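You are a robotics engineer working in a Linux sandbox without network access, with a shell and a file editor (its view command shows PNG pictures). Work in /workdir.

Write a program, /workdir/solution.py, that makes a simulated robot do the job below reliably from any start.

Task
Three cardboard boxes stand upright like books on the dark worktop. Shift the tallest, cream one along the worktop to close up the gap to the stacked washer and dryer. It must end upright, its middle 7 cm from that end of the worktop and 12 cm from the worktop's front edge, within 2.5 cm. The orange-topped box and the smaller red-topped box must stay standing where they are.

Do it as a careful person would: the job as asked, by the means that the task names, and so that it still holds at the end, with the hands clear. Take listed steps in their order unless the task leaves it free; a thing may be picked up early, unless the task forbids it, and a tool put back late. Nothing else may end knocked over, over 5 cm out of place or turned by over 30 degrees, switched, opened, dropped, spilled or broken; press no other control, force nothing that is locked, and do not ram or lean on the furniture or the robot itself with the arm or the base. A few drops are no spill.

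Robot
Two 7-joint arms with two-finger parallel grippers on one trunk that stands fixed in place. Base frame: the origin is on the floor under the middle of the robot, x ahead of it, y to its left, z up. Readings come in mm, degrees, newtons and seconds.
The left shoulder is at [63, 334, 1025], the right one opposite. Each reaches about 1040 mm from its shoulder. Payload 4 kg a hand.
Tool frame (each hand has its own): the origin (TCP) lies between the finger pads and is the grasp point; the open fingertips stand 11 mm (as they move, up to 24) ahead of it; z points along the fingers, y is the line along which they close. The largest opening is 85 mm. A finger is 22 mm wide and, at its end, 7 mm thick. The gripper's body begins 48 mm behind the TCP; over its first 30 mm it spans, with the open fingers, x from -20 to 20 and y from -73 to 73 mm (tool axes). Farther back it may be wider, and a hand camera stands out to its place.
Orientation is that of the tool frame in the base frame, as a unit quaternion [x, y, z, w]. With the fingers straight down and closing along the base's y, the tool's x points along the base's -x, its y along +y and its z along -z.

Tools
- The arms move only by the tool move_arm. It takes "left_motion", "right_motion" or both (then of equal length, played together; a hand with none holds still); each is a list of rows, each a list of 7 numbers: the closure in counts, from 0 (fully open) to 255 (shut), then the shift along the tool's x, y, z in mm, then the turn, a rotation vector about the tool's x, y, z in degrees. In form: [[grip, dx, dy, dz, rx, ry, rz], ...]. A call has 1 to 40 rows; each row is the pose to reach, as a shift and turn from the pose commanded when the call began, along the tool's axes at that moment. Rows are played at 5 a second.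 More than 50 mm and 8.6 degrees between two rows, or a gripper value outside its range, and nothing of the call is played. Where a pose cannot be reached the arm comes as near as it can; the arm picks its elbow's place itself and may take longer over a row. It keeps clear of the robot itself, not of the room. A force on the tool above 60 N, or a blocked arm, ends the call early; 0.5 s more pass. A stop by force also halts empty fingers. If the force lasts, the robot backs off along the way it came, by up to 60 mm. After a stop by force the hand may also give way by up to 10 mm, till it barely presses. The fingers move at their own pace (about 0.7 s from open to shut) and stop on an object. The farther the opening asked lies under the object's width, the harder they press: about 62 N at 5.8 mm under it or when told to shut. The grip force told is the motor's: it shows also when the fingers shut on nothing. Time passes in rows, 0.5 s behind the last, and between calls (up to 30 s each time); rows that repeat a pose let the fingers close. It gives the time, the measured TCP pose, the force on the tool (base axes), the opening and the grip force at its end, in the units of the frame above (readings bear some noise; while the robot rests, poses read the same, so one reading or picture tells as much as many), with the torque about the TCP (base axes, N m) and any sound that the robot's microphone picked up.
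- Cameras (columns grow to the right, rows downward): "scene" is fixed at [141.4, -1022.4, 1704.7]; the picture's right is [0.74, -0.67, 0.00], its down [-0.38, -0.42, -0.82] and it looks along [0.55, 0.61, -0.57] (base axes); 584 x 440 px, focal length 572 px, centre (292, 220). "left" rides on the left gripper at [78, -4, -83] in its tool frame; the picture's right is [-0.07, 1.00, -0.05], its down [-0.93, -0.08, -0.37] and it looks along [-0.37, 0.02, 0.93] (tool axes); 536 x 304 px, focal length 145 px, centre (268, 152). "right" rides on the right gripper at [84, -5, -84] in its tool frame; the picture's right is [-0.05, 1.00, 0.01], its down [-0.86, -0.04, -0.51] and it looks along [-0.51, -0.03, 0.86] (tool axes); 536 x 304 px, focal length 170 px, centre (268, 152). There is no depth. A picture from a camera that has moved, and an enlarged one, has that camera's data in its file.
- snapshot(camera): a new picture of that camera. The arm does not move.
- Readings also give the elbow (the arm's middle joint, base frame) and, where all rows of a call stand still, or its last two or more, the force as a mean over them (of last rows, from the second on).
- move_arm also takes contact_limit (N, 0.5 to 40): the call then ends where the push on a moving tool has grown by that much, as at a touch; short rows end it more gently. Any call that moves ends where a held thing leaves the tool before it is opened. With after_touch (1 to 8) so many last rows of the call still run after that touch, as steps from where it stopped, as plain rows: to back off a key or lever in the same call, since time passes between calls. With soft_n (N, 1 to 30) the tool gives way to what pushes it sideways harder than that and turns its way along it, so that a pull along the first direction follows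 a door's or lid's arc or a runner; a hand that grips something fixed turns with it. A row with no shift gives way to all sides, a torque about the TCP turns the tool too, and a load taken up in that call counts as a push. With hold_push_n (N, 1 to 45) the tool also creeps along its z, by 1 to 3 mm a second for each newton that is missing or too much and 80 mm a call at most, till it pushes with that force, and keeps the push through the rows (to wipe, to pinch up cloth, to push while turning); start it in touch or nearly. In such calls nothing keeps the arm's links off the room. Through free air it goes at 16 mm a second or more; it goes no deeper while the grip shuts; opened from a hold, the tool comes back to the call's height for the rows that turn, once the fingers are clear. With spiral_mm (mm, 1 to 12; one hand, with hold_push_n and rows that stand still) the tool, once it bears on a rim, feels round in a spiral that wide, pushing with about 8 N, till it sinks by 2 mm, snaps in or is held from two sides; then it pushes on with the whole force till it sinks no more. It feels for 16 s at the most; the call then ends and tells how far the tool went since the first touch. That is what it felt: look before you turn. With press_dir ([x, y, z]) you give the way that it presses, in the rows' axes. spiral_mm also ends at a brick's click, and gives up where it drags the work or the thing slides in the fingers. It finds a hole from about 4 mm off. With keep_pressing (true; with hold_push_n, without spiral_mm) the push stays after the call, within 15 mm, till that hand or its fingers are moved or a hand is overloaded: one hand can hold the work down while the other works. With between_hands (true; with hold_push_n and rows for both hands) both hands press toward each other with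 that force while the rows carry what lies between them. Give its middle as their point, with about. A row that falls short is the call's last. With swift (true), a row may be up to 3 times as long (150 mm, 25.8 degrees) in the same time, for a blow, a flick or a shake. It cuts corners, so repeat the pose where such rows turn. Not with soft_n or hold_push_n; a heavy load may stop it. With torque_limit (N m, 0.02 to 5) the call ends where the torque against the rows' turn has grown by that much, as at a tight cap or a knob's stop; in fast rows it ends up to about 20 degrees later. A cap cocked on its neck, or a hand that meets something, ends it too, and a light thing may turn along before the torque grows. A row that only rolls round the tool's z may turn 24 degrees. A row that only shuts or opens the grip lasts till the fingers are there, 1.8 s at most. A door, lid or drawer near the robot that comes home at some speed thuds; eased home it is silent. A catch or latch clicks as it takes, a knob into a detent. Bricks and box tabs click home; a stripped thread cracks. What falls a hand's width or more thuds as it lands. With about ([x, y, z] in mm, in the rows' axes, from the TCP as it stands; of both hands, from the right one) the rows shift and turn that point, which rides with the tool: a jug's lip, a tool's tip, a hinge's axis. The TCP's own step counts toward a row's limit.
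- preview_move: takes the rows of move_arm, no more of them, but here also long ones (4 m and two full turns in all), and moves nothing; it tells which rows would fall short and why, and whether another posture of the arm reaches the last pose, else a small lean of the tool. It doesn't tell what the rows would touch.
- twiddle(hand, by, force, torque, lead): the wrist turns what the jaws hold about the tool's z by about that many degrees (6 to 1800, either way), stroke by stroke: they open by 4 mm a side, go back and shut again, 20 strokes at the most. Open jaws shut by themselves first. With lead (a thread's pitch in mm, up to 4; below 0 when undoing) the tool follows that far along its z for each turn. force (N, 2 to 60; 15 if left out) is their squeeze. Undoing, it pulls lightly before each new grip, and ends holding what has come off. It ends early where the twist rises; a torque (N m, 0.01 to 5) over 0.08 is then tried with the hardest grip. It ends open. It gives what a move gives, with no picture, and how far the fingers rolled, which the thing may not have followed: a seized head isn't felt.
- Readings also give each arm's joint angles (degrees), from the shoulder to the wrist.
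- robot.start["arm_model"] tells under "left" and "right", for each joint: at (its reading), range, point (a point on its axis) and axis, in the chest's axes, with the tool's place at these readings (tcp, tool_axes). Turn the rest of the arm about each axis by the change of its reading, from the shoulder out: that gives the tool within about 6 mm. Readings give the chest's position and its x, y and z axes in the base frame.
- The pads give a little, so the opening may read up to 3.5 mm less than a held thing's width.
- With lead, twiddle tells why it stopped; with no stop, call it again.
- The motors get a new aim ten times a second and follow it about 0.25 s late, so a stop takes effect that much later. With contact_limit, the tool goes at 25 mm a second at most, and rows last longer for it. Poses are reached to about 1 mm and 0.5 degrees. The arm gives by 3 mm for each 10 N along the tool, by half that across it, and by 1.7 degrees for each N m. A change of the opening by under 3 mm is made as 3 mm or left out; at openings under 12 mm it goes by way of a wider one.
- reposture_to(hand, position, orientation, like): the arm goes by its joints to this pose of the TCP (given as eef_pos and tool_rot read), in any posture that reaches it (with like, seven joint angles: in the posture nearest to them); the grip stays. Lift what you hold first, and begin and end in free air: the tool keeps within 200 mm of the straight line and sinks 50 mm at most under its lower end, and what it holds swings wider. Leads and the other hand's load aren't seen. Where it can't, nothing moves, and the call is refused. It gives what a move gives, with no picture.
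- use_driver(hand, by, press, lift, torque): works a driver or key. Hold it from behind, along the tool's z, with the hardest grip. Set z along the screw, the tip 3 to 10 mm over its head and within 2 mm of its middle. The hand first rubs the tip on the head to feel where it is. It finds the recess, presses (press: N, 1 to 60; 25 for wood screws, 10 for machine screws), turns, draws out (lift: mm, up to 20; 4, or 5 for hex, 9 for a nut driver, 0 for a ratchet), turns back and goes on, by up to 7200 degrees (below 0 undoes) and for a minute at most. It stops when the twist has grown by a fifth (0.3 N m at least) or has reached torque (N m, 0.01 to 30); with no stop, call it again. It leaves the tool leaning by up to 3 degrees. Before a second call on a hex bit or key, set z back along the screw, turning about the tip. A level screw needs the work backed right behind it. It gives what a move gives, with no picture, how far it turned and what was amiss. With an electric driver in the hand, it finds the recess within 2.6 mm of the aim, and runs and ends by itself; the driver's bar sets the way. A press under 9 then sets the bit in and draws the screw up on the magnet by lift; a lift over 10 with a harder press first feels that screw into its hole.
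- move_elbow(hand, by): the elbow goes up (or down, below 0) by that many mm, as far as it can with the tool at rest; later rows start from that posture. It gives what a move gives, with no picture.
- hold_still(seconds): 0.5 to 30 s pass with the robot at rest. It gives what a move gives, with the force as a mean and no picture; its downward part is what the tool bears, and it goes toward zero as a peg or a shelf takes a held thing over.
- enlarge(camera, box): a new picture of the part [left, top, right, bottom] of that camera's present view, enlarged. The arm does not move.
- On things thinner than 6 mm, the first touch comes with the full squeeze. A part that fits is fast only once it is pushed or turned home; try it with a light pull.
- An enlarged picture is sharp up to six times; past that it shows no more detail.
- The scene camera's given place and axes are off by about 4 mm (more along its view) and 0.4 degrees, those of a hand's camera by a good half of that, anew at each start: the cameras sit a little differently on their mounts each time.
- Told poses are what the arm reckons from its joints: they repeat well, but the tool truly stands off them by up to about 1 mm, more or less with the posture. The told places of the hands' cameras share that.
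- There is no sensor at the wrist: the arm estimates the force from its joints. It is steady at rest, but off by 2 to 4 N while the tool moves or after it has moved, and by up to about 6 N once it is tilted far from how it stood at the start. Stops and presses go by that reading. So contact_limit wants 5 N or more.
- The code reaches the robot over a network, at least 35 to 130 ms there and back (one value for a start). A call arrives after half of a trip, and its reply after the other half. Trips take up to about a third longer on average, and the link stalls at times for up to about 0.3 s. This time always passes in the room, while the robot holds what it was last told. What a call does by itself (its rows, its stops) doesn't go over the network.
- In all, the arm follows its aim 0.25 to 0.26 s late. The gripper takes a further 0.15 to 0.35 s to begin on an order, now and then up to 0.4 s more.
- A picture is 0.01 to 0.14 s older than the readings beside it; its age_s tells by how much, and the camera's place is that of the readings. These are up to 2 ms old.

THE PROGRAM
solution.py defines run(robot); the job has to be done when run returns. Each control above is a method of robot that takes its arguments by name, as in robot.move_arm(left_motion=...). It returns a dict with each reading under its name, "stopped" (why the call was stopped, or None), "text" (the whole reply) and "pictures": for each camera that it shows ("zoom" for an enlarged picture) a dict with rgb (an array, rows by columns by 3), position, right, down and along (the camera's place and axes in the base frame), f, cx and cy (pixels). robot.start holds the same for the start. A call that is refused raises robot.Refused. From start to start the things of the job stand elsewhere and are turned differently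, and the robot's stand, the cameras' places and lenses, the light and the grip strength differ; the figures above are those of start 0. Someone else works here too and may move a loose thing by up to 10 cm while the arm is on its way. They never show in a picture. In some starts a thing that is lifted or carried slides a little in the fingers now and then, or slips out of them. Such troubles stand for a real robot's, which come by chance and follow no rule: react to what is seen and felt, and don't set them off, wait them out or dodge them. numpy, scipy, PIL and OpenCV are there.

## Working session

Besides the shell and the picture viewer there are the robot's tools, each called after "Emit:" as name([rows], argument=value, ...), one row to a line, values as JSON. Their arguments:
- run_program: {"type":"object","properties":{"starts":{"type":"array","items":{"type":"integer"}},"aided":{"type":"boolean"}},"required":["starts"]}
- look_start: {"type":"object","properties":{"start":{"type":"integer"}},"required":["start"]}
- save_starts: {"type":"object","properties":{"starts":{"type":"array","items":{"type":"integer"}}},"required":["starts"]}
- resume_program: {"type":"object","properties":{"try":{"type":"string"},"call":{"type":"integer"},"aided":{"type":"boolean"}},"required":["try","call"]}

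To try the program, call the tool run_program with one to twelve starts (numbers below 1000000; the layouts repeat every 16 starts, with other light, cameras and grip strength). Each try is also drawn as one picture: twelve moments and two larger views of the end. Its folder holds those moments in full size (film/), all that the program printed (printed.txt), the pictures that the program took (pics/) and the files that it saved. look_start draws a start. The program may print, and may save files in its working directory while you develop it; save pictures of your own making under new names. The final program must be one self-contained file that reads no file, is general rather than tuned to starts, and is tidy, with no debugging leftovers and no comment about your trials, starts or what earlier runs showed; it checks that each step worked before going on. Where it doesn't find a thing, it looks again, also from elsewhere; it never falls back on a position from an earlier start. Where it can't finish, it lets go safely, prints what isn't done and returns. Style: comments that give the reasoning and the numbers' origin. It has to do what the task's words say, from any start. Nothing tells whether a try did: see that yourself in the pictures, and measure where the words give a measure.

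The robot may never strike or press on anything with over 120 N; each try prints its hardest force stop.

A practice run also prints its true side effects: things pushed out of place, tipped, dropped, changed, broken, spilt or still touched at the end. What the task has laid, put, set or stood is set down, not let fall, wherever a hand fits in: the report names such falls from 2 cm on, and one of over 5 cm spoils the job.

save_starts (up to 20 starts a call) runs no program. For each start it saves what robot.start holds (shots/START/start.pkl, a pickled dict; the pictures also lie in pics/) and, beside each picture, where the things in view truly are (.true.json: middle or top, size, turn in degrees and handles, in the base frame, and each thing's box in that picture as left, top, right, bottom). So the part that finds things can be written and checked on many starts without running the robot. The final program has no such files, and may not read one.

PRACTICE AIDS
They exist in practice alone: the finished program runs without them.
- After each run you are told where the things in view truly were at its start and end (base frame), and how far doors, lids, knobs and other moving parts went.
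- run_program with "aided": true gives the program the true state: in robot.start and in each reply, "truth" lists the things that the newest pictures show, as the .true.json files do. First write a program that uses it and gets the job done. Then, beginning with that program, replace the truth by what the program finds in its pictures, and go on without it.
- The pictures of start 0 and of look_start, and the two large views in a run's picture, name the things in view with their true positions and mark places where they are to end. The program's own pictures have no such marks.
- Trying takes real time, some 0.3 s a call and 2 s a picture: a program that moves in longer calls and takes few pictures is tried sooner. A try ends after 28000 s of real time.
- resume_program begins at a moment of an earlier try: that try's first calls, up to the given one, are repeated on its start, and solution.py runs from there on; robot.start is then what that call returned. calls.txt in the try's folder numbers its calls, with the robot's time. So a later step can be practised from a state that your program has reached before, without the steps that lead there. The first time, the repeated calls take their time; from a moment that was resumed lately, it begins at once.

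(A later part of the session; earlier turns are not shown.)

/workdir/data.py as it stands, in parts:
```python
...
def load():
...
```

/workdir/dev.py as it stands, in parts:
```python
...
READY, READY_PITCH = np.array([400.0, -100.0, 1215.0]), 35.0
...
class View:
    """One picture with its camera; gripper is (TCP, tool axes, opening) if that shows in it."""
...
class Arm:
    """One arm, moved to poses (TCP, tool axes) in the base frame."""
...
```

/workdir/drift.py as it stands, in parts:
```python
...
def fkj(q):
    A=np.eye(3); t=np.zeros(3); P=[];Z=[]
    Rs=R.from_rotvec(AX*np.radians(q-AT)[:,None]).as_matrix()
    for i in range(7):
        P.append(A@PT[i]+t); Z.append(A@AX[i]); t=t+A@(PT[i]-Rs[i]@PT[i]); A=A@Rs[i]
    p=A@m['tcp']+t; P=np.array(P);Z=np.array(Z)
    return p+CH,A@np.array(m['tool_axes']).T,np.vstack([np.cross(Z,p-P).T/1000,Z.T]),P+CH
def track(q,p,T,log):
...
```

View /workdir/plans.png

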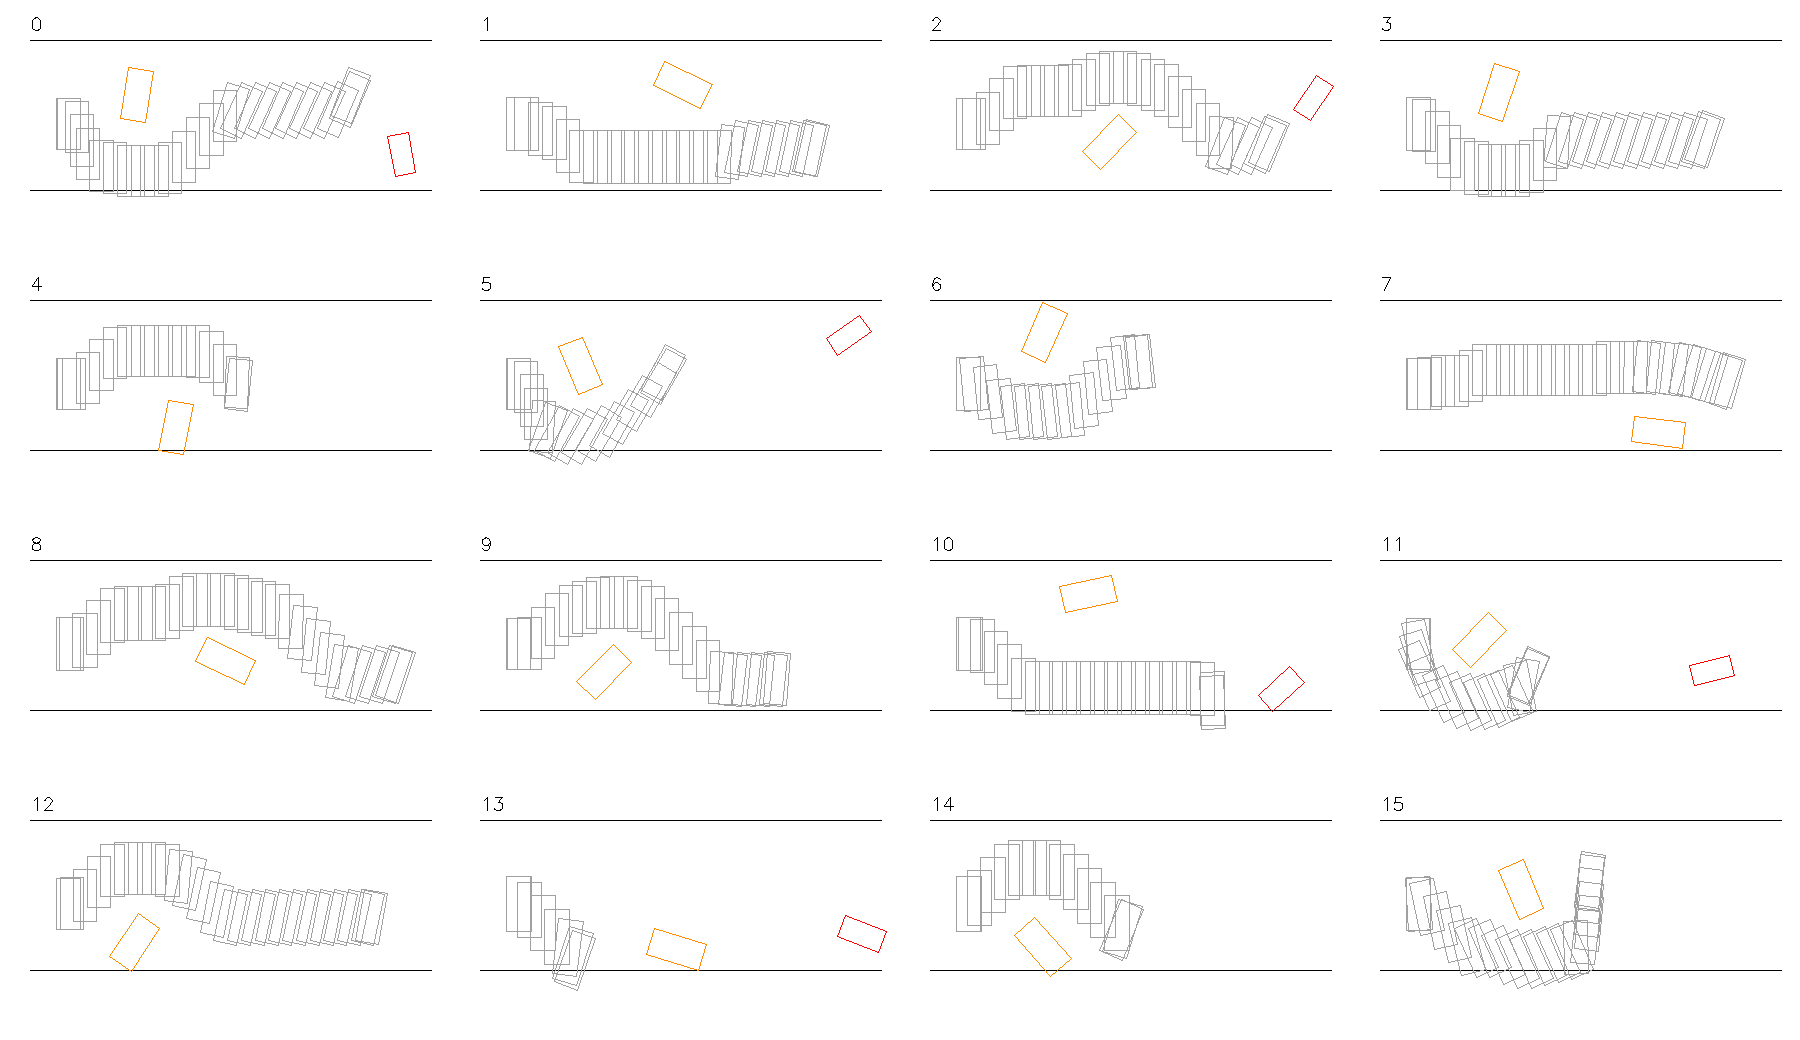

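```bash
cd /workdir && cat > dbg.py <<'EOF'


_run = run
def run(robot):
    import pickle, io, contextlib
    np.set_printoptions(precision=1, suppress=True, linewidth=200)
    log = []
    def view(self):
        z = self.robot.snapshot(camera=self.side)
        log.append(dict(pic=z['pictures'][self.side], truth=z.get('truth'), r={k: v for k, v in self.reading.items() if k not in ('pictures', 'truth')}))
        print(' VIEW', len(log) - 1, [(t['centre'], t['yaw'], t['tilt']) for t in z.get('truth', []) if t['name'] == 'household box'])
        return View(z['pictures'][self.side], (*self.pose, self.opening))
    Arm.view = view
    out = io.StringIO()
    try:
        with contextlib.redirect_stdout(out): _run(robot)
    finally:
        pickle.dump(log, open('log.pkl', 'wb'))
        open('debug.txt', 'w').write(out.getvalue())
        print(len(log), 'views;', out.getvalue().strip().split('\n')[-1])
EOF
cat dev.py dbg.py > solution.py
```

```text
(no output)
```

Emit:
run_program(starts=[12,11,8], aided=true)

```text
start 12: the program ran to its end; ended at 165 s after 84 calls; force stops 0; side effects: none; picture: runs/008_start12/film.png
truly, at the start (base frame, mm): household box middle [731.0, -369.0, 1000.0], turned -8.0 degrees; dark worktop top [768.0, -276.0, 906.0], turned -88.0 degrees; household box middle [674.0, 60.0, 977.0], turned -32.0 degrees; household box middle [810.0, -680.0, 967.0], turned -135.0 degrees; washing machine power button middle [615.0, 310.0, 838.0], slid to -0.0 (shut 0.0, open 3.0); washing machine start button middle [615.0, 310.0, 791.0], slid to -0.0 (shut 0.0, open 3.0)
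truly, at the end (base frame, mm): household box middle [725.0, -219.0, 1000.0], turned -4.0 degrees; dark worktop top [768.0, -276.0, 906.0], turned -88.0 degrees; household box middle [674.0, 60.0, 977.0], turned -32.0 degrees; household box middle [810.0, -680.0, 967.0], turned -135.0 degrees; tumble dryer door middle [620.0, 578.0, 1382.0], turned to 0.0 degrees (shut 0.0, open 115.0); mini oven function dial middle [898.0, -315.0, 1123.0], turned to 0.0 degrees (shut 0.0, open 140.0); mini oven temperature dial middle [898.0, -315.0, 1218.0], turned to 0.0 degrees (shut 0.0, open 240.0); tumble dryer condenser door middle [616.0, 690.0, 993.0], turned to 0.0 degrees (shut 0.0, open 110.0); mini oven timer dial middle [898.0, -315.0, 1027.0], turned to 0.0 degrees (shut 0.0, open 240.0); mini oven door middle [908.0, -36.0, 1118.0], turned to 0.0 degrees (shut 0.0, open 86.0)
truly, parts that move: washing machine power button slides from 0 (shut) to 3 (open) mm: -0 at the start, -0 to -0 on the way, -0 at the end; washing machine start button slides from 0 (shut) to 3 (open) mm: -0 at the start, -0 to -0 on the way, -0 at the end; tumble dryer door turns from 0 (shut) to 115 (open) degrees: 0 at the start, 0 to 0 on the way, 0 at the end; tumble dryer condenser door turns from 0 (shut) to 110 (open) degrees: 0 at the start, 0 to 0 on the way, 0 at the end; mini oven temperature dial turns from 0 (shut) to 240 (open) degrees: 0 at the start, 0 to 0 on the way, 0 at the end; mini oven function dial turns from 0 (shut) to 140 (open) degrees: 0 at the start, 0 to 0 on the way, 0 at the end; mini oven door turns from 0 (shut) to 86 (open) degrees: 0 at the start, 0 to 0 on the way, 0 at the end; mini oven timer dial turns from 0 (shut) to 240 (open) degrees: 0 at the start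, 0 to 0 on the way, 0 at the end
31 views; Not done: the cream box has not been shifted to the washer, because it is not at its place after eight goes.

start 11: the program ran to its end; ended at 80 s after 34 calls; force stops 0; side effects: none; picture: runs/008_start11/film.png
truly, at the start (base frame, mm): household box middle [782.0, -31.0, 996.0], turned -17.0 degrees; dark worktop top [882.0, -281.0, 902.0], turned -84.0 degrees; household box middle [836.0, 64.0, 973.0], turned 142.0 degrees; household box middle [827.0, -362.0, 963.0], turned 111.0 degrees; washing machine power button middle [679.0, 290.0, 834.0], slid to -0.0 (shut 0.0, open 3.0)
truly, at the end (base frame, mm): household box middle [814.0, 174.0, 996.0], turned 7.0 degrees; dark worktop top [882.0, -281.0, 902.0], turned -84.0 degrees; household box middle [836.0, 64.0, 973.0], turned 142.0 degrees; household box middle [827.0, -362.0, 963.0], turned 111.0 degrees; washing machine power button middle [679.0, 290.0, 834.0], slid to -0.0 (shut 0.0, open 3.0); tumble dryer door middle [661.0, 558.0, 1378.0], turned to 0.0 degrees (shut 0.0, open 115.0); washing machine start button middle [679.0, 290.0, 787.0], slid to -0.0 (shut 0.0, open 3.0); tumble dryer condenser door middle [648.0, 669.0, 990.0], turned to 0.0 degrees (shut 0.0, open 110.0); mini oven door middle [1001.0, -30.0, 1114.0], turned to 0.0 degrees (shut 0.0, open 86.0)
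truly, parts that move: washing machine power button slides from 0 (shut) to 3 (open) mm: -0 at the start, -0 to -0 on the way, -0 at the end; tumble dryer door turns from 0 (shut) to 115 (open) degrees: 0 at the start, 0 to 0 on the way, 0 at the end; tumble dryer condenser door turns from 0 (shut) to 110 (open) degrees: 0 at the start, 0 to 0 on the way, 0 at the end; mini oven door turns from 0 (shut) to 86 (open) degrees: 0 at the start, 0 to 0 on the way, 0 at the end; washing machine start button slides from 0 (shut) to 3 (open) mm: -0 at the start, -0 to -0 on the way, -0 at the end; mini oven function dial turns from 0 (shut) to 140 (open) degrees: 0 at the start, 0 to 0 on the way, 0 at the end; mini oven timer dial turns from 0 (shut) to 240 (open) degrees: 0 at the start, 0 to 0 on the way, 0 at the end; worktop drawer slides from 0 (shut) to 400 (open) mm: 0 at the start, 0 to 0 on the way, 0 at the end
12 views; Done: the cream box stands 69 mm from the worktop's end and 120 mm from its front edge.

start 8: the program ran to its end; ended at 99 s after 40 calls; force stops 0; side effects: none; picture: runs/008_start8/film.png
truly, at the start (base frame, mm): household box middle [759.0, -507.0, 996.0], turned -22.0 degrees; dark worktop top [836.0, -375.0, 899.0], turned -93.0 degrees; household box middle [800.0, -200.0, 972.0], turned 61.0 degrees; household box middle [805.0, -710.0, 962.0], turned -143.0 degrees
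truly, at the end (base frame, mm): household box middle [845.0, 84.0, 996.0], turned -3.0 degrees; dark worktop top [836.0, -375.0, 899.0], turned -93.0 degrees; household box middle [800.0, -200.0, 972.0], turned 61.0 degrees; household box middle [805.0, -710.0, 962.0], turned -143.0 degrees; washing machine power button middle [732.0, 222.0, 831.0], slid to -0.0 (shut 0.0, open 3.0); washing machine start button middle [732.0, 222.0, 784.0], slid to -0.0 (shut 0.0, open 3.0); mini oven door middle [996.0, -147.0, 1111.0], turned to 0.0 degrees (shut 0.0, open 86.0)
truly, parts that move: mini oven door turns from 0 (shut) to 86 (open) degrees: 0 at the start, 0 to 0 on the way, 0 at the end; mini oven temperature dial turns from 0 (shut) to 240 (open) degrees: 0 at the start, 0 to 0 on the way, 0 at the end; mini oven function dial turns from 0 (shut) to 140 (open) degrees: 0 at the start, 0 to 0 on the way, 0 at the end; mini oven timer dial turns from 0 (shut) to 240 (open) degrees: 0 at the start, 0 to 0 on the way, 0 at the end; blender speed dial turns from 0 (shut) to 120 (open) degrees: 0 at the start, 0 to 0 on the way, 0 at the end; drill bit case lid turns from 0 (shut) to 100 (open) degrees: 0 at the start, 0 to 0 on the way, 0 at the end; worktop drawer slides from 0 (shut) to 400 (open) mm: 0 at the start, 0 to 0 on the way, 0 at the end; mini oven rack slides from 0 (shut) to 140 (open) mm: 0 at the start, 0 to 0 on the way, 0 at the end
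15 views; Done: the cream box stands 71 mm from the worktop's end and 118 mm from its front edge.
```

```bash
cd /workdir && cut -c1-200 runs/008_start12/debug.txt | grep -v "look orange\|look red" | head -52; echo; cut -c1-200 runs/008_start8/debug.txt | grep -v "look orange\|look red" | sed -n '9,200p'
```

```text
   mv l 4.4 [ 329.4  480.5 1180. ] [-0.6  0.5  0. ] 0.2 F [-1.7, 0.2, 0.6] w 85.2 0.0 [ -93.   30. -110.   81.   30.  107.  171.]  
   mv r 11.1 [ 399.7 -100.5 1215.2] [-0.3 -0.5  0.2] 0.26 F [1.5, -0.3, -2.9] w 85.2 0.0 [ -34.   18. -121.  106.   70.   87.  -95.]  
   mv r 15.4 [ 471.1 -596.5 1214.9] [0.3 0.3 0.1] 0.22 F [2.4, 0.9, 1.7] w 85.2 0.2 [ -85.   74. -150.   99.   84.   94.  -26.]  
 VIEW 0 [([731.0, -369.0, 1000.0], -8.0, 0), ([674.0, 60.0, 977.0], -32.0, 0), ([810.0, -680.0, 967.0], -135.0, 0)]
   mv r 18.4 [ 470.5 -327.6 1215.4] [-0.3 -0.8  0.6] 0.22 F [0.8, -1.3, 1.3] w 85.2 0.1 [ -71.   47. -143.  115.   79.   86.  -70.]  
 VIEW 1 [([731.0, -369.0, 1000.0], -8.0, 0), ([674.0, 60.0, 977.0], -32.0, 0), ([810.0, -680.0, 967.0], -135.0, 0)]
   mv r 21.1 [ 470.6  -57.1 1215. ] [-0.2 -0.3  0.2] 0.2 F [-0.4, 0.3, 0.4] w 85.2 0.0 [ -52.   -8. -100.   97.   44.   51.  -70.]  
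 VIEW 2 [([731.0, -369.0, 1000.0], -8.0, 0), ([674.0, 60.0, 977.0], -32.0, 0), ([810.0, -680.0, 967.0], -135.0, 0)]
find Box(kind='cream', foot=array([ 735.8, -369.5,  900.2]), yaw=np.float64(-7.828792479190875), scale=np.float64(0.9426779120175948)) (53559, [0.87, 0.87, 0.87, 0.86])
find Box(kind='orange', foot=array([676.6,  59.3, 898.9]), yaw=np.float64(-32.025510659340185), scale=np.float64(0.9417107054048682)) (32637, [0.89, 0.89, 0.89, 0.89])
find Box(kind='red', foot=array([ 815.5, -679.8,  902.4]), yaw=np.float64(42.79782127043126), scale=np.float64(0.9326204449763195)) (23137, [0.91, 0.91, 0.91, 0.91])
   mv r 31.5 [ 617.7   68.7 1201.2] [-0.3  0.1  1.3] 0.14 F [0.3, 0.4, 0.0] w 85.2 0.0 [-123.  -35. -139.   44.  -13.   73.  -17.]  
 VIEW 3 [([731.0, -369.0, 1000.0], -8.0, 0), ([674.0, 60.0, 977.0], -32.0, 0), ([810.0, -680.0, 967.0], -135.0, 0)]
rough Worktop(corner=array([614.6, 268.9, 905. ]), yaw=np.float64(1.0)) fine Worktop(corner=array([621.3, 247.8, 900.2]), yaw=np.float64(1.75))
   mv r 36.0 [ 540.5 -342.9 1169.8] [ 0.5 -0.3  0.1] 0.27 F [1.2, 1.0, 0.5] w 85.2 0.1 [-104.   18. -125.  120.   80.   34.  -79.]  
 VIEW 4 [([731.0, -369.0, 1000.0], -8.0, 0), ([674.0, 60.0, 977.0], -32.0, 0), ([810.0, -680.0, 967.0], -135.0, 0)]
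   look cream (array([ 736. , -369.6,  900.2]), -6.8) (0.95, 6.3)
   mv r 42.2 [ 639.1 -358.8 1111.7] [ 0.5 -0.8 -0.5] 0.08 F [-1.6, 1.0, -0.4] w 85.2 0.0 [-137.  -12. -126.  116.   66.   -9.  -73.]  
 VIEW 5 [([731.0, -369.0, 1000.0], -8.0, 0), ([674.0, 60.0, 977.0], -32.0, 0), ([810.0, -680.0, 967.0], -135.0, 0)]
   look cream (array([ 735.8, -369.8,  900.2]), -7.2) (0.95, 6.3)
   mv r 47.2 [ 703.  -366.1 1074.7] [ 0.1 -0.4 -0. ] 0.13 F [-0.2, 0.8, -0.4] w 85.2 0.2 [-145.  -26. -127.  109.   63.  -19.  -76.]  
 VIEW 6 [([731.0, -369.0, 1000.0], -8.0, 0), ([674.0, 60.0, 977.0], -32.0, 0), ([810.0, -680.0, 967.0], -135.0, 0)]
   look cream (array([ 735.7, -369.8,  900.2]), -7.5) (0.97, 6.3)
   mv r 49.4 [ 702.5 -365.1 1074.7] [-0.4  0.6 -0. ] 0.13 F [0.9, 0.8, -0.5] w 47.2 0.3 [-145.  -26. -127.  109.   63.  -18.  -76.]  
   mv r 50.9 [ 702.4 -365.4 1074.7] [-0.5  0.3 -0. ] 0.2 F [1.0, 0.6, -0.2] w 42.0 26.7 [-145.  -26. -127.  109.   63.  -18.  -76.]  
leg [  95.5 -620.8   -9. ] [  95. -545.   -6.] gap 22.0 depth 95.0 185.0
   mv r 55.0 [ 699.4 -292.1 1078.6] [-0.4 -0.5  1.9] 0.44 F [0.8, -2.0, 4.0] w 42.0 35.6 [-135.  -26. -126.  109.   59.  -14.  -75.]  
 VIEW 7 [([728.0, -295.0, 1001.0], -4.0, 1), ([674.0, 60.0, 977.0], -32.0, 0), ([810.0, -680.0, 967.0], -135.0, 0)]
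   inhand [-0.4 -0.9] [0.98, 4.84]
leg [  95. -545.   -6.] [  95. -470.   -6.] gap 22.0 depth 95.0 185.0
   mv r 59.3 [ 697.4 -215.9 1078.3] [-0.2  0.7  1.6] 0.44 F [0.9, -1.8, 1.3] w 42.0 35.1 [-125.  -28. -126.  106.   54.   -5.  -77.]  
 VIEW 8 [([725.0, -218.0, 1001.0], -4.0, 1), ([674.0, 60.0, 977.0], -32.0, 0), ([810.0, -680.0, 967.0], -135.0, 0)]
   mv r 60.2 [ 697.2 -216.1 1078.2] [-0.4  0.5  3.5] 0.49 F [-0.3, -1.0, 3.8] w 42.0 35.1 [-125.  -28. -125.  106.   54.   -5.  -77.]  
   mv r 62.4 [ 697.1 -216.  1078.2] [-0.5  0.6  3.5] 0.52 F [-0.8, -0.1, -1.5] w 68.4 0.4 [-125.  -28. -125.  106.   54.   -6.  -77.]  
   mv r 63.6 [ 632.8 -211.5 1112.2] [ 0.   0.3 -0. ] 0.15 F [1.7, 1.0, -1.3] w 68.4 0.0 [-109.  -19. -116.  112.   54.    3.  -75.]  
   mv r 65.2 [ 533.7 -203.7 1170.2] [0.2 0.7 0.5] 0.25 F [1.2, 1.2, -0.3] w 85.2 0.1 [ -73.   10. -115.  116.   78.   45.  -91.]  
   mv r 66.0 [ 533.8 -203.9 1170.5] [0.4 0.5 0.8] 0.15 F [0.7, 1.1, -0.2] w 85.2 0.0 [ -73.   10. -115.  116.   78.   45.  -91.]  
 VIEW 9 [([725.0, -219.0, 1000.0], -4.0, 0), ([674.0, 60.0, 977.0], -32.0, 0), ([810.0, -680.0, 967.0], -135.0, 0)]
   look cream (array([ 730.7, -219.9,  900.2]), -4.0) (0.95, 6.3)
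   mv r 72.0 [ 632.9 -213.  1113.2] [0.1 0.  1. ] 0.21 F [0.0, 0.8, 0.0] w 85.2 0.0 [-110.  -18. -117.  112.   56.    3.  -76.]  
 VIEW 10 [([725.0, -219.0, 1000.0], -4.0, 0), ([674.0, 60.0, 977.0], -32.0, 0), ([810.0, -680.0, 967.0], -135.0, 0)]
   look cream (array([ 729.7, -219.7,  900.2]), -3.9) (0.95, 6.3)
   mv r 76.4 [ 696.8 -217.6 1074.7] [ 0.2 -0.2 -0. ] 0.21 F [-1.3, -0.1, -0.3] w 85.2 0.1 [-125.  -28. -126.  106.   54.   -5.  -77.]  
 VIEW 11 [([725.0, -219.0, 1000.0], -4.0, 0), ([674.0, 60.0, 977.0], -32.0, 0), ([810.0, -680.0, 967.0], -135.0, 0)]
   look cream (array([ 729.9, -219.8,  900.2]), -4.2) (0.97, 6.3)
   mv r 77.8 [ 631.5 -212.9 1112.6] [-0.4  0.1  0.4] 0.21 F [1.4, 2.2, 1.2] w 85.2 0.1 [-109.  -18. -116.  112.   54.    3.  -74.]  
   mv r 79.4 [ 532.6 -205.7 1170.2] [0.1 0.4 0.5] 0.11 F [1.9, 0.7, -1.8] w 85.2 0.0 [ -82.    8. -121.  116.   77.   42.  -90.]  
   mv r 80.2 [ 532.7 -205.6 1170.2] [-0.1 -0.3  0.5] 0.23 F [0.9, 0.5, -1.3] w 85.2 0.1 [ -82.    8. -121.  116.   77.   42.  -90.]  
 VIEW 12 [([725.0, -219.0, 1000.0], -4.0, 0), ([674.0, 60.0, 977.0], -32.0, 0), ([810.0, -680.0, 967.0], -135.0, 0)]
   look cream (array([ 730. , -219.7,  900.2]), -4.0) (0.95, 6.3)
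   mv r 86.1 [ 632.  -213.  1112.7] [-0.1 -0.1  0.5] 0.15 F [-2.4, 1.5, 0.7] w 85.2 0.0 [-110.  -18. -117.  112.   59.    3.  -79.]  
 VIEW 13 [([725.0, -219.0, 1000.0], -4.0, 0), ([674.0, 60.0, 977.0], -32.0, 0), ([810.0, -680.0, 967.0], -135.0, 0)]

find Box(kind='cream', foot=array([ 761.7, -508.9,  899.3]), yaw=np.float64(-22.222573504232095), scale=np.float64(0.9719337642431605)) (68198, [0.89, 0.89, 0.89, 0.56])
find Box(kind='orange', foot=array([ 800.8, -201.2,  900.1]), yaw=np.float64(60.529060583710674), scale=np.float64(0.9732136608200442)) (17041, [0.9, 0.9, 0.9, 0.9])
find Box(kind='red', foot=array([ 808.9, -714.2,  898.1]), yaw=np.float64(36.18617006037778), scale=np.float64(0.9751413371998802)) (26274, [0.91, 0.91, 0.91, 0.91])
   mv r 36.4 [ 704.2  -48.6 1196.5] [ 0.6 -0.2 -0.6] 0.18 F [-2.2, -0.7, -1.7] w 85.0 0.0 [  6.  43. -70.  47.  69.  82. -43.]  
 VIEW 3 [([759.0, -507.0, 996.0], -22.0, 0), ([800.0, -200.0, 972.0], 61.0, 0), ([805.0, -710.0, 962.0], -143.0, 0)]
rough Worktop(corner=array([707.3, 157.5, 905. ]), yaw=np.float64(-3.0)) fine Worktop(corner=array([731.5, 159.3, 899.3]), yaw=np.float64(-3.0))
   mv r 39.7 [ 577.1 -433.8 1174.4] [-0.2 -0.2 -0.3] 0.28 F [-2.8, 0.8, -0.7] w 85.0 0.1 [ -90.   14. -102.  114.   82.   37.  -84.]  
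 VIEW 4 [([759.0, -507.0, 996.0], -22.0, 0), ([800.0, -200.0, 972.0], 61.0, 0), ([805.0, -710.0, 962.0], -143.0, 0)]
   look cream (array([ 758.6, -508.4,  899.3]), -22.4) (0.95, 6.3)
   mv r 45.5 [ 666.5 -470.1 1116.9] [-0.   0.4 -0.3] 0.17 F [-4.4, -0.4, -0.8] w 85.0 0.1 [-56.  28. -70. 107. 101.  42. -94.]  
 VIEW 5 [([759.0, -507.0, 996.0], -22.0, 0), ([800.0, -200.0, 972.0], 61.0, 0), ([805.0, -710.0, 962.0], -143.0, 0)]
   look cream (array([ 758.5, -508.2,  899.3]), -22.2) (0.95, 6.3)
   mv r 49.8 [ 726.4 -494.5 1079.3] [-0.1  0.6 -0.4] 0.18 F [-3.6, -1.2, -1.1] w 85.0 0.0 [-48.  38. -63. 100. 108.  43. -94.]  
 VIEW 6 [([759.0, -507.0, 996.0], -22.0, 0), ([800.0, -200.0, 972.0], 61.0, 0), ([805.0, -710.0, 962.0], -143.0, 0)]
   look cream (array([ 758.9, -508.9,  899.3]), -22.1) (0.95, 4.5)
   mv r 51.9 [ 726.4 -494.7 1079.1] [-0.1  0.4 -0.6] 0.18 F [-3.5, -1.8, -1.3] w 49.3 0.1 [-48.  38. -63. 100. 109.  43. -95.]  
   mv r 53.5 [ 726.7 -495.3 1079.4] [ 0.2 -0.2 -0.3] 0.23 F [-4.0, -1.3, -2.7] w 43.8 18.8 [-48.  38. -63. 100. 108.  44. -95.]  
   mv r 55.5 [ 726.7 -495.  1079.5] [ 0.2  0.1 -0.2] 0.14 F [-3.1, -0.3, -1.5] w 43.0 40.3 [-48.  38. -63. 100. 109.  43. -95.]  
leg [  62.6 -665.3  -19.2] [  65. -590.  -18.] gap 22.0 depth 63.0 200.0
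   mv r 59.6 [ 732.6 -420.5 1080.6] [ 0.   0.2 -1.1] 0.16 F [-2.0, -1.2, -4.8] w 43.0 40.4 [-39.  38. -64. 100. 107.  50. -98.]  
 VIEW 7 [([766.0, -432.0, 997.0], -21.0, 0), ([800.0, -200.0, 972.0], 61.0, 0), ([805.0, -710.0, 962.0], -143.0, 0)]
   inhand [ 0.2 -1.2] [0.98, 2.78]
leg [  65. -590.  -18.] [ 100. -530.    0.] gap 21.5 depth 65.0 200.0
   mv r 63.9 [ 768.8 -373.5 1081.2] [ 0.4 -0.1 -0.5] 0.29 F [-3.7, -1.5, -4.7] w 43.0 40.2 [-43.  42. -66.  96. 107.  34. -82.]  
 VIEW 8 [([804.0, -374.0, 998.0], -3.0, 0), ([800.0, -200.0, 972.0], 61.0, 0), ([805.0, -710.0, 962.0], -143.0, 0)]
   inhand [ 1.1 -1.6] [0.98, 3.18]
leg [ 100. -530.   -0.] [ 174. -455.    0.] gap 21.3 depth 100.0 200.0
   mv r 69.4 [ 846.3 -302.2 1080.8] [ 0.1  0.2 -0.9] 0.27 F [-3.8, -1.6, -6.2] w 43.0 40.2 [-26.  49. -62.  80. 103.  41. -75.]  
 VIEW 9 [([881.0, -303.0, 997.0], -3.0, 0), ([800.0, -200.0, 972.0], 61.0, 0), ([805.0, -710.0, 962.0], -143.0, 0)]
   inhand [ 0.5 -2. ] [0.97, 3.24]
leg [ 174. -455.   -0.] [ 194.5 -380.     0. ] gap 21.3 depth 120.0 200.0
   mv r 73.7 [ 870.6 -228.9 1081. ] [ 0.  -0.4 -0.7] 0.39 F [-2.8, -1.3, -4.7] w 43.0 40.2 [-15.  52. -60.  72. 102.  46. -75.]  
 VIEW 10 [([905.0, -230.0, 997.0], -3.0, 0), ([800.0, -200.0, 972.0], 61.0, 0), ([805.0, -710.0, 962.0], -143.0, 0)]
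   inhand [ 0.4 -1.8] [0.99, 2.78]
leg [ 194.5 -380.    -0. ] [ 200. -305.    0.] gap 21.3 depth 120.0 200.0
   mv r 78.0 [ 879.7 -153.8 1080.9] [-0.3  0.1 -0.8] 0.31 F [-2.5, -1.1, -5.8] w 43.0 40.1 [ -5.  54. -58.  64. 101.  51. -74.]  
 VIEW 11 [([914.0, -154.0, 998.0], -3.0, 0), ([800.0, -200.0, 972.0], 61.0, 0), ([805.0, -710.0, 962.0], -143.0, 0)]
   inhand [ 0.2 -1.4] [0.98, 2.98]
leg [ 200. -305.   -0.] [ 175. -230.    0.] gap 21.3 depth 120.0 200.0
   mv r 83.0 [ 859.2  -77.8 1082.2] [ 0.2 -0.1  0.5] 0.31 F [-3.5, -2.4, -4.8] w 43.0 40.2 [  4.  55. -57.  61. 102.  56. -77.]  
 VIEW 12 [([893.0, -78.0, 999.0], -3.0, 0), ([800.0, -200.0, 972.0], 61.0, 0), ([805.0, -710.0, 962.0], -143.0, 0)]
   inhand [ 1.1 -1.8] [0.97, 2.84]
leg [ 175. -230.   -0.] [ 174. -155.    0.] gap 22.0 depth 120.0 175.0
   mv r 87.1 [ 861.5   -2.9 1081.8] [-0.4 -0.1  0.1] 0.28 F [-3.0, -1.3, -4.3] w 43.0 40.2 [ 15.  60. -56.  48. 102.  60. -73.]  
 VIEW 13 [([895.0, -3.0, 999.0], -3.0, 0), ([800.0, -200.0, 972.0], 61.0, 0), ([805.0, -710.0, 962.0], -143.0, 0)]
   inhand [ 0.9 -1.6] [0.99, 3.18]
leg [ 174. -155.   -0.] [120. -70.   0.] gap 22.0 depth 120.0 174.0
   mv r 92.6 [ 812.5   84.6 1081.5] [ 0.1 -0.3 -0.2] 0.37 F [-3.1, -1.8, -4.7] w 43.0 39.7 [ 26.  61. -54.  43. 102.  67. -76.]  
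   mv r 93.3 [ 812.7   84.4 1079.6] [ 0.3 -0.5 -0.1] 0.22 F [-2.3, -1.5, -5.7] w 43.0 40.2 [ 26.  61. -54.  43. 102.  67. -76.]  
   mv r 95.7 [ 812.7   84.4 1079.6] [ 0.3 -0.5 -0.1] 0.28 F [-2.8, -0.9, 0.1] w 69.6 0.1 [ 26.  61. -54.  43. 102.  67. -76.]  
   mv r 97.0 [ 748.    88.2 1117. ] [ 0.4 -0.1 -0.2] 0.22 F [-2.7, -0.6, -0.7] w 69.6 0.0 [ 26.  54. -56.  54. 101.  73. -82.]  
   mv r 98.3 [ 647.7   93.2 1174.2] [-0.4 -0.3 -0.5] 0.16 F [-3.7, -0.2, -1.1] w 85.0 0.1 [ 28.  44. -59.  64.  96.  82. -86.]  
   mv r 99.1 [ 648.3   93.8 1174.7] [-0.5  0.3  0. ] 0.3 F [-3.3, -1.3, -2.6] w 85.0 0.1 [ 28.  44. -58.  64.  96.  82. -86.]  
 VIEW 14 [([845.0, 84.0, 996.0], -3.0, 0), ([800.0, -200.0, 972.0], 61.0, 0), ([805.0, -710.0, 962.0], -143.0, 0)]
   look cream (array([845.8,  82.1, 899.3]), -2.7) (0.96, 6.3)
Done: the cream box stands 71 mm from the worktop's end and 118 mm from its front edge.
```

```bash
cd /workdir && grep "VIEW\|look" runs/008_start12/debug.txt | cut -c1-90 | sed -n 5,36p; cut -c1-200 runs/008_start11/debug.txt | sed -n '3,200p' | grep -v "VIEW [0-5] \|find"; python - <<'EOF'
import pickle,cv2,numpy as np
L=pickle.load(open('runs/008_start12/log.pkl','rb'))
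cv2.imwrite('v.png',cv2.resize(np.vstack([L[8]['pic']['rgb'],L[11]['pic']['rgb']])[...,::-1],None,fx=2,fy=2,interpolation=cv2.INTER_CUBIC))
EOF
```

```text
 VIEW 4 [([731.0, -369.0, 1000.0], -8.0, 0), ([674.0, 60.0, 977.0], -32.0, 0), ([810.0, -6
   look cream (array([ 736. , -369.6,  900.2]), -6.8) (0.95, 6.3)
   look orange (array([677. ,  58. , 898.9]), -29.9) (0.91, 6.7)
   look red (array([ 815.4, -679.9,  902.4]), 43.7) (0.98, 6.3)
 VIEW 5 [([731.0, -369.0, 1000.0], -8.0, 0), ([674.0, 60.0, 977.0], -32.0, 0), ([810.0, -6
   look cream (array([ 735.8, -369.8,  900.2]), -7.2) (0.95, 6.3)
   look orange (array([677. ,  58. , 898.9]), -29.9) (0.7, 3.2)
   look red (array([ 815.6, -681.1,  902.4]), 42.4) (0.94, 6.9)
 VIEW 6 [([731.0, -369.0, 1000.0], -8.0, 0), ([674.0, 60.0, 977.0], -32.0, 0), ([810.0, -6
   look cream (array([ 735.7, -369.8,  900.2]), -7.5) (0.97, 6.3)
   look orange (array([677. ,  58. , 898.9]), -29.9) (0.77, 1.7)
   look red (array([ 815.8, -680.9,  902.4]), 44.5) (0.89, 6.9)
 VIEW 7 [([728.0, -295.0, 1001.0], -4.0, 1), ([674.0, 60.0, 977.0], -32.0, 0), ([810.0, -6
   look orange (array([677. ,  58. , 898.9]), -29.9) (0.76, 2.4)
   look red (array([ 816.3, -681.1,  902.4]), 44.6) (0.86, 4.5)
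 VIEW 8 [([725.0, -218.0, 1001.0], -4.0, 1), ([674.0, 60.0, 977.0], -32.0, 0), ([810.0, -6
   look orange None (0.63, 2.4)
 VIEW 9 [([725.0, -219.0, 1000.0], -4.0, 0), ([674.0, 60.0, 977.0], -32.0, 0), ([810.0, -6
   look cream (array([ 730.7, -219.9,  900.2]), -4.0) (0.95, 6.3)
   look orange (array([678. ,  59. , 898.9]), -32.4) (1.0, 6.3)
   look red (array([ 816.9, -682.2,  902.4]), 42.6) (0.96, 6.9)
 VIEW 10 [([725.0, -219.0, 1000.0], -4.0, 0), ([674.0, 60.0, 977.0], -32.0, 0), ([810.0, -
   look cream (array([ 729.7, -219.7,  900.2]), -3.9) (0.95, 6.3)
   look orange (array([677.9,  58.1, 898.9]), -31.9) (0.78, 5.7)
   look red (array([ 816.8, -682.1,  902.4]), 44.9) (0.83, 5.2)
 VIEW 11 [([725.0, -219.0, 1000.0], -4.0, 0), ([674.0, 60.0, 977.0], -32.0, 0), ([810.0, -
   look cream (array([ 729.9, -219.8,  900.2]), -4.2) (0.97, 6.3)
   look orange None (0.59, 1.9)
 VIEW 12 [([725.0, -219.0, 1000.0], -4.0, 0), ([674.0, 60.0, 977.0], -32.0, 0), ([810.0, -
   look cream (array([ 730. , -219.7,  900.2]), -4.0) (0.95, 6.3)
   look orange (array([677.5,  58.9, 898.9]), -32.2) (1.0, 6.3)
   look red (array([ 816.2, -681.4,  902.4]), 42.3) (0.96, 6.9)
   mv r 20.4 [ 470.6 -602.4 1216.1] [-0.3 -0.1 -0. ] 0.25 F [0.9, -0.5, 0.8] w 85.0 0.1 [ -85.   74. -150.   98.   84.   94.  -25.]  
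   mv r 22.6 [ 470.8 -332.2 1216.1] [-0.1  0.1 -0. ] 0.43 F [1.0, -2.2, 0.2] w 85.0 0.0 [ -71.   48. -144.  115.   80.   87.  -70.]  
   mv r 25.1 [ 471.   -62.7 1216.8] [ 0.1 -0.4  0.7] 0.32 F [0.1, -1.1, -0.7] w 85.0 0.1 [-48.  -8. -96.  98.  44.  50. -70.]  
   mv r 34.5 [ 685.7   22.1 1203.4] [-0.4  1.3  0. ] 0.11 F [-1.0, -1.0, -1.7] w 85.0 0.4 [-136.  -38. -142.   38.  -21.   74.   -3.]  
rough Worktop(corner=array([659.6, 224.8, 905. ]), yaw=np.float64(7.0)) fine Worktop(corner=array([688.3, 229.3, 902.5]), yaw=np.float64(6.75))
   mv r 36.6 [ 592.    24.2 1171.9] [ 0.3 -0.9  0.4] 0.19 F [2.4, -0.2, 0.9] w 85.0 0.0 [ -90.  -45. -105.   72.    3.   49.  -56.]  
   look cream (array([783.4, -29.6, 902.5]), -16.6) (0.95, 6.3)
   look orange (array([834.3,  65.7, 905.3]), -37.3) (0.99, 6.9)
   look red (array([ 830.5, -360.6,  901.3]), -68.6) (0.97, 6.9)
   mv r 42.5 [ 689.2   -1.4 1113.6] [-0.4  0.1 -0.4] 0.21 F [0.8, -1.0, 2.3] w 85.0 0.2 [-105.  -50. -112.   69.   -1.   40.  -54.]  
   look cream (array([782.9, -30.5, 902.5]), -16.8) (0.96, 6.3)
   look orange (array([834.1,  63.9, 905.3]), -37.0) (1.0, 5.5)
   look red (array([ 828.9, -360.2,  901.3]), -68.9) (1.0, 6.9)
   mv r 46.8 [ 751.6  -20.8 1075.9] [ 0.3  0.1 -0.6] 0.34 F [0.6, -0.4, 3.0] w 85.0 0.2 [-114.  -55. -116.   65.   -5.   36.  -51.]  
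 VIEW 6 [([782.0, -31.0, 996.0], -17.0, 0), ([836.0, 64.0, 973.0], 142.0, 0), ([827.0, -362.0, 963.0], 111.0, 0)]
   look cream (array([783.8, -31.2, 902.5]), -16.4) (0.97, 6.3)
   look orange (array([834.3,  62.9, 905.3]), -36.6) (1.0, 5.1)
   look red (array([ 828.6, -360.4,  901.3]), -69.7) (1.0, 6.9)
   mv r 49.0 [ 751.3  -20.8 1076.3] [-0.   0.1 -0.2] 0.37 F [0.8, -2.3, 1.0] w 47.2 0.0 [-114.  -55. -116.   65.   -5.   37.  -52.]  
   mv r 50.5 [ 751.2  -21.3 1076.6] [-0.1 -0.4  0.1] 0.15 F [1.8, -2.1, 0.0] w 42.1 15.3 [-114.  -55. -116.   65.   -5.   36.  -51.]  
   mv r 52.1 [ 751.2  -21.3 1076.6] [-0.1 -0.4  0.1] 0.11 F [0.2, -2.4, 1.0] w 41.7 48.6 [-114.  -55. -116.   65.   -5.   36.  -51.]  
leg [  64.4 -269.5  -23.6] [  33.7 -249.7   23.7] gap 9.1 depth 15.0 120.0
   mv r 58.4 [ 722.1  -32.2 1077.2] [ 0.3 -0.2 -1.3] 0.55 F [1.3, 0.6, -5.4] w 41.7 49.3 [-118.  -55.  -93.   93. -113.   62.   77.]  
 VIEW 7 [([750.0, -16.0, 997.0], 31.0, 0), ([836.0, 64.0, 973.0], 142.0, 0), ([827.0, -362.0, 963.0], 111.0, 0)]
   look orange (array([833.4,  63.4, 905.3]), -37.6) (1.0, 3.9)
   look red (array([ 828.6, -360.4,  901.3]), -69.7) (1.0, 0.4)
   inhand [-0.5  1.2] [0.81, 4.64]
leg [  33.7 -249.7   23.7] [  15. -175.   24.] gap 8.3 depth 15.0 120.0
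   mv r 62.6 [ 694.8   40.4 1077.1] [ 0.3  0.6 -1.4] 0.43 F [1.2, -1.1, -5.6] w 41.7 48.6 [-110.  -57.  -91.   92. -111.   56.   70.]  
 VIEW 8 [([723.0, 57.0, 997.0], 31.0, 0), ([836.0, 64.0, 973.0], 142.0, 0), ([827.0, -362.0, 963.0], 111.0, 0)]
   look orange (array([833.4,  63.4, 905.3]), -37.6) (1.0, 3.2)
   look red (array([ 828.6, -360.4,  901.3]), -69.7) (0.0, 0.0)
   inhand [1.  2.2] [0.74, 4.58]
leg [  15. -175.   24.] [  35.8 -100.    24. ] gap 8.3 depth 15.0 120.0
   mv r 66.9 [ 706.5  116.7 1076.8] [ 0.1 -0.1 -1.7] 0.43 F [0.8, -0.6, -4.6] w 41.7 49.0 [-108.  -61.  -92.   80. -107.   50.   56.]  
 VIEW 9 [([735.0, 133.0, 996.0], 31.0, 0), ([836.0, 64.0, 973.0], 142.0, 0), ([827.0, -362.0, 963.0], 111.0, 0)]
   look orange (array([833.3,  66.9, 905.3]), -37.1) (0.95, 4.8)
   look red (array([ 828.6, -360.4,  901.3]), -69.7) (0.0, 0.0)
   inhand [0.  0.9] [0.73, 4.58]
leg [  35.8 -100.    24. ] [101.8 -70.   14.2] gap 22.0 depth 36.0 120.0
   mv r 71.1 [ 766.4  159.8 1077.1] [ 0.5  0.2 -1.4] 0.2 F [1.9, -1.4, -6.3] w 41.7 49.1 [-114.  -68.  -89.   59.  -92.   45.   23.]  
 VIEW 10 [([796.0, 172.0, 997.0], 21.0, 0), ([836.0, 64.0, 973.0], 142.0, 0), ([827.0, -362.0, 963.0], 111.0, 0)]
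   look orange (array([833.3,  66.9, 905.3]), -37.1) (0.99, 3.1)
   look red (array([ 828.6, -360.4,  901.3]), -69.7) (0.0, 0.0)
   inhand [0.5 1.9] [0.94, 4.64]
leg [101.8 -70.   14.2] [120. -70.   0.] gap 22.0 depth 102.0 120.0
   mv r 73.8 [ 782.   170.4 1076.6] [ 0.1  0.6 -1.9] 0.19 F [1.1, 0.8, -5.2] w 41.7 48.8 [-117.  -75.  -74.   41.  -78.   53.  -15.]  
   mv r 74.6 [ 782.5  169.9 1076.7] [0.6 0.1 0.2] 0.15 F [2.7, 0.6, 1.8] w 41.7 48.1 [-117.  -75.  -74.   41.  -78.   53.  -15.]  
   mv r 76.3 [ 781.6  169.6 1076.4] [-0.3 -0.2 -0.1] 0.15 F [1.2, -1.9, -0.4] w 68.6 0.1 [-117.  -75.  -74.   42.  -78.   53.  -15.]  
   mv r 77.5 [ 717.3  162.2 1114.3] [-0.1 -0.   0.3] 0.19 F [2.5, -0.8, -0.4] w 68.6 0.1 [-107.  -72.  -73.   54.  -76.   54.   -8.]  
   mv r 78.8 [ 618.3  150.1 1171.9] [-0.2 -0.4  0.4] 0.18 F [0.5, -0.7, 1.1] w 84.6 0.0 [-94. -68. -67.  66. -72.  59.  -5.]  
   mv r 79.6 [ 619.4  150.6 1171.6] [-0.1 -0.   0.1] 0.32 F [1.5, -0.9, 1.5] w 84.6 0.1 [-94. -68. -67.  66. -72.  59.  -5.]  
 VIEW 11 [([814.0, 174.0, 996.0], 7.0, 0), ([836.0, 64.0, 973.0], 142.0, 0), ([827.0, -362.0, 963.0], 111.0, 0)]
   look cream (array([815.3, 174.9, 902.5]), 6.9) (0.95, 6.3)
   look orange (array([834.7,  67. , 905.3]), -38.0) (0.98, 6.9)
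   look red (array([ 830.5, -360.3,  901.3]), -67.7) (1.0, 4.0)
Done: the cream box stands 69 mm from the worktop's end and 120 mm from its front edge.
```

View /workdir/v.png

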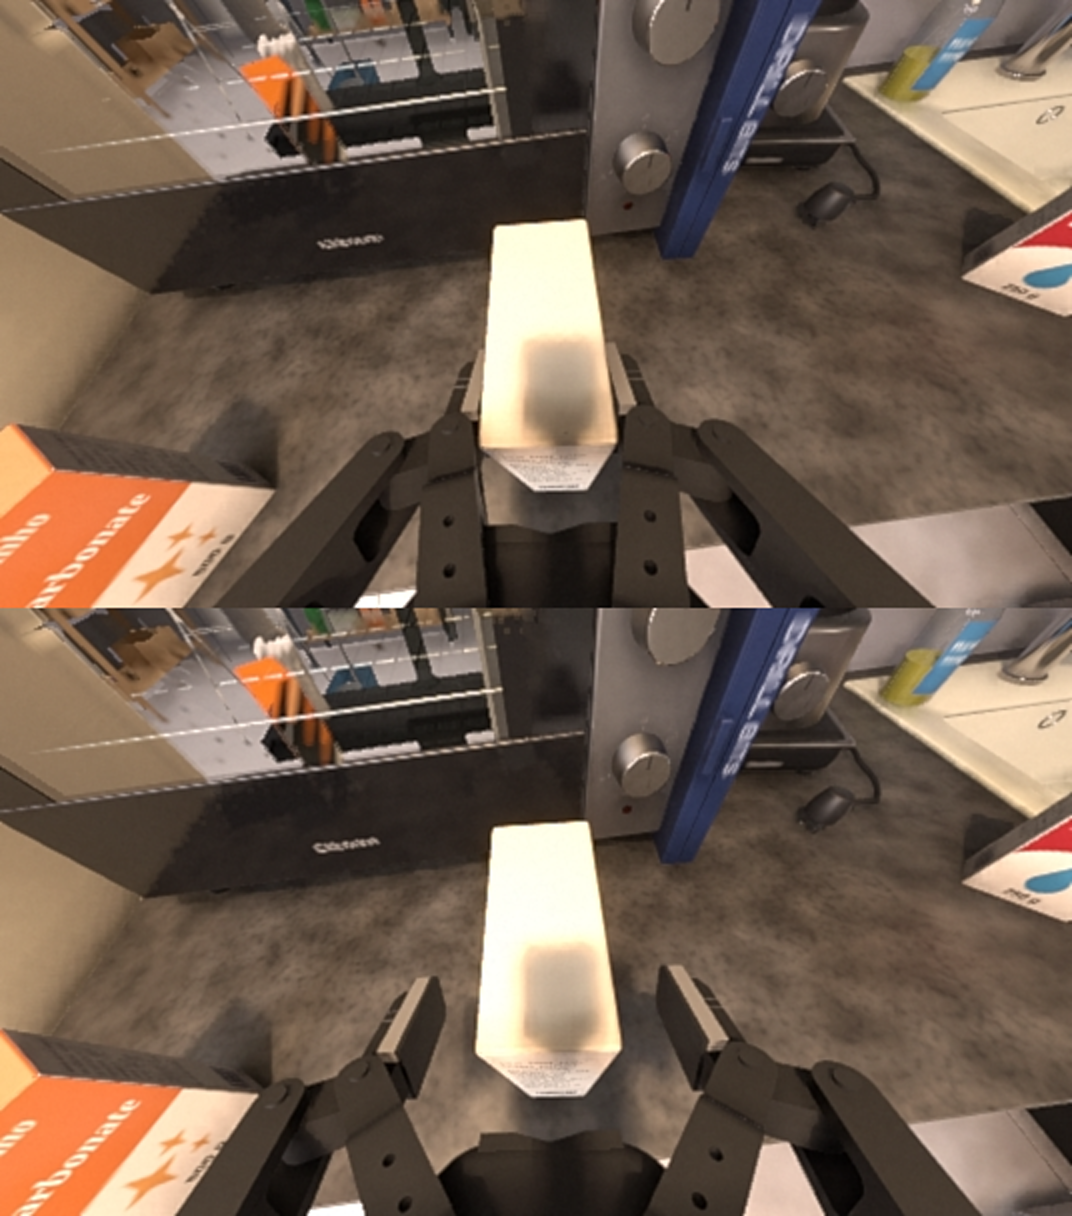

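```bash
cd /workdir && cat > cmp.py <<'EOF'
from drift import *
import re,sys
np.set_printoptions(precision=0,suppress=True,linewidth=200)
def joints(f):
    out=[]
    for l in open(f):
        if l.startswith('   mv r'):
            g=re.findall(r'\[([^\]]*)\]',l); out.append((float(l.split()[2]),np.array(g[3].split(),float)))
    return out
if __name__=='__main__':
  for f in sys.argv[1:]:
    Q=joints(f)
    for (t0,a),(t1,b) in list(zip(Q,Q[1:]))[:16]:
        p,T,_,_=fkj(b); L=[]; q=track(a,p,T,L); L=np.array(L)
        if np.abs(a-b).max()>3: print(round(t1-t0,1),b,'sim-real',q-b,'ext',np.abs(L[:,[0,2,5]]).max(0))
    print()
EOF
python cmp.py runs/008_start12/debug.txt runs/008_start8/debug.txt
```

```text
4.3 [ -85.   74. -150.   99.   84.   94.  -26.] sim-real [ 12.   4. -12.   0.  10.  17.  -1.] ext [ 73. 162. 111.]
3.0 [ -71.   47. -143.  115.   79.   86.  -70.] sim-real [ 1.  1. -0.  0.  0.  1. -0.] ext [ 85. 150.  94.]
2.7 [ -52.   -8. -100.   97.   44.   51.  -70.] sim-real [ 43.  17.  21.  -0.  22.  19. -16.] ext [ 70. 142.  86.]
10.4 [-123.  -35. -139.   44.  -13.   73.  -17.] sim-real [-0.  0. -0.  0.  0. -0. -0.] ext [123. 139.  73.]
4.5 [-104.   18. -125.  120.   80.   34.  -79.] sim-real [ 2.  1.  1. -0.  1.  1. -0.] ext [122. 138.  70.]
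6.2 [-137.  -12. -126.  116.   66.   -9.  -73.] sim-real [ -8.   2.  -9.   0. -10.   2.  11.] ext [145. 135.  31.]
5.0 [-145.  -26. -127.  109.   63.  -19.  -76.] sim-real [-0.  0. -1.  0. -0.  0.  1.] ext [145. 128.  19.]
4.1 [-135.  -26. -126.  109.   59.  -14.  -75.] sim-real [-0.  0. -0.  0. -0.  0.  0.] ext [144. 127.  17.]
4.3 [-125.  -28. -126.  106.   54.   -5.  -77.] sim-real [ 0. -0.  0. -0.  0. -0. -0.] ext [134. 126.  13.]
1.2 [-109.  -19. -116.  112.   54.    3.  -75.] sim-real [-0.  0. -0.  0.  1.  0. -1.] ext [123. 124.   5.]
1.6 [ -73.   10. -115.  116.   78.   45.  -91.] sim-real [ 36. -20.  55.   0. -27. -22.  20.] ext [106. 114.  25.]

3.7 [ -85.   75. -150.  100.   85.   92.  -25.] sim-real [ 12.   4. -12.   0.  10.  17.  -1.] ext [ 73. 162. 110.]
2.3 [ -70.   48. -143.  116.   82.   86.  -71.] sim-real [ 0.  0. -0.  0.  0.  0. -0.] ext [ 85. 150.  92.]
2.6 [-14.   9. -81. 100.  68.  67. -88.] sim-real [-0.  0. -1. -0.  0.  0. -0.] ext [ 69. 142.  86.]
9.8 [  6.  43. -70.  47.  69.  82. -43.] sim-real [-0.  0. -1. -0.  0.  0. -0.] ext [13. 80. 82.]
3.3 [ -90.   14. -102.  114.   82.   37.  -84.] sim-real [-1. -1. -0.  0. -1. -1.  0.] ext [ 91. 102.  81.]
5.8 [-56.  28. -70. 107. 101.  42. -94.] sim-real [ 0. -1.  1.  0. -0. -1. -0.] ext [86. 96. 41.]
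4.3 [-48.  38. -63. 100. 108.  43. -94.] sim-real [-0.  0. -1. -0.  0.  1.  0.] ext [55. 69. 44.]
4.1 [-39.  38. -64. 100. 107.  50. -98.] sim-real [ 0. -0.  1.  0. -0. -0. -0.] ext [47. 63. 50.]
4.3 [-43.  42. -66.  96. 107.  34. -82.] sim-real [-0.  0. -0. -0.  0.  0.  0.] ext [43. 66. 47.]
5.5 [-26.  49. -62.  80. 103.  41. -75.] sim-real [ 0. -0.  0.  0. -0. -0. -0.] ext [41. 66. 41.]
4.3 [-15.  52. -60.  72. 102.  46. -75.] sim-real [-0.  0. -0. -0.  0.  0.  0.] ext [25. 62. 46.]
4.3 [ -5.  54. -58.  64. 101.  51. -74.] sim-real [-0.  0. -1. -0.  0.  0.  0.] ext [14. 60. 51.]
5.0 [  4.  55. -57.  61. 102.  56. -77.] sim-real [ 0. -0.  0.  0. -0. -0. -0.] ext [ 4. 58. 56.]
```

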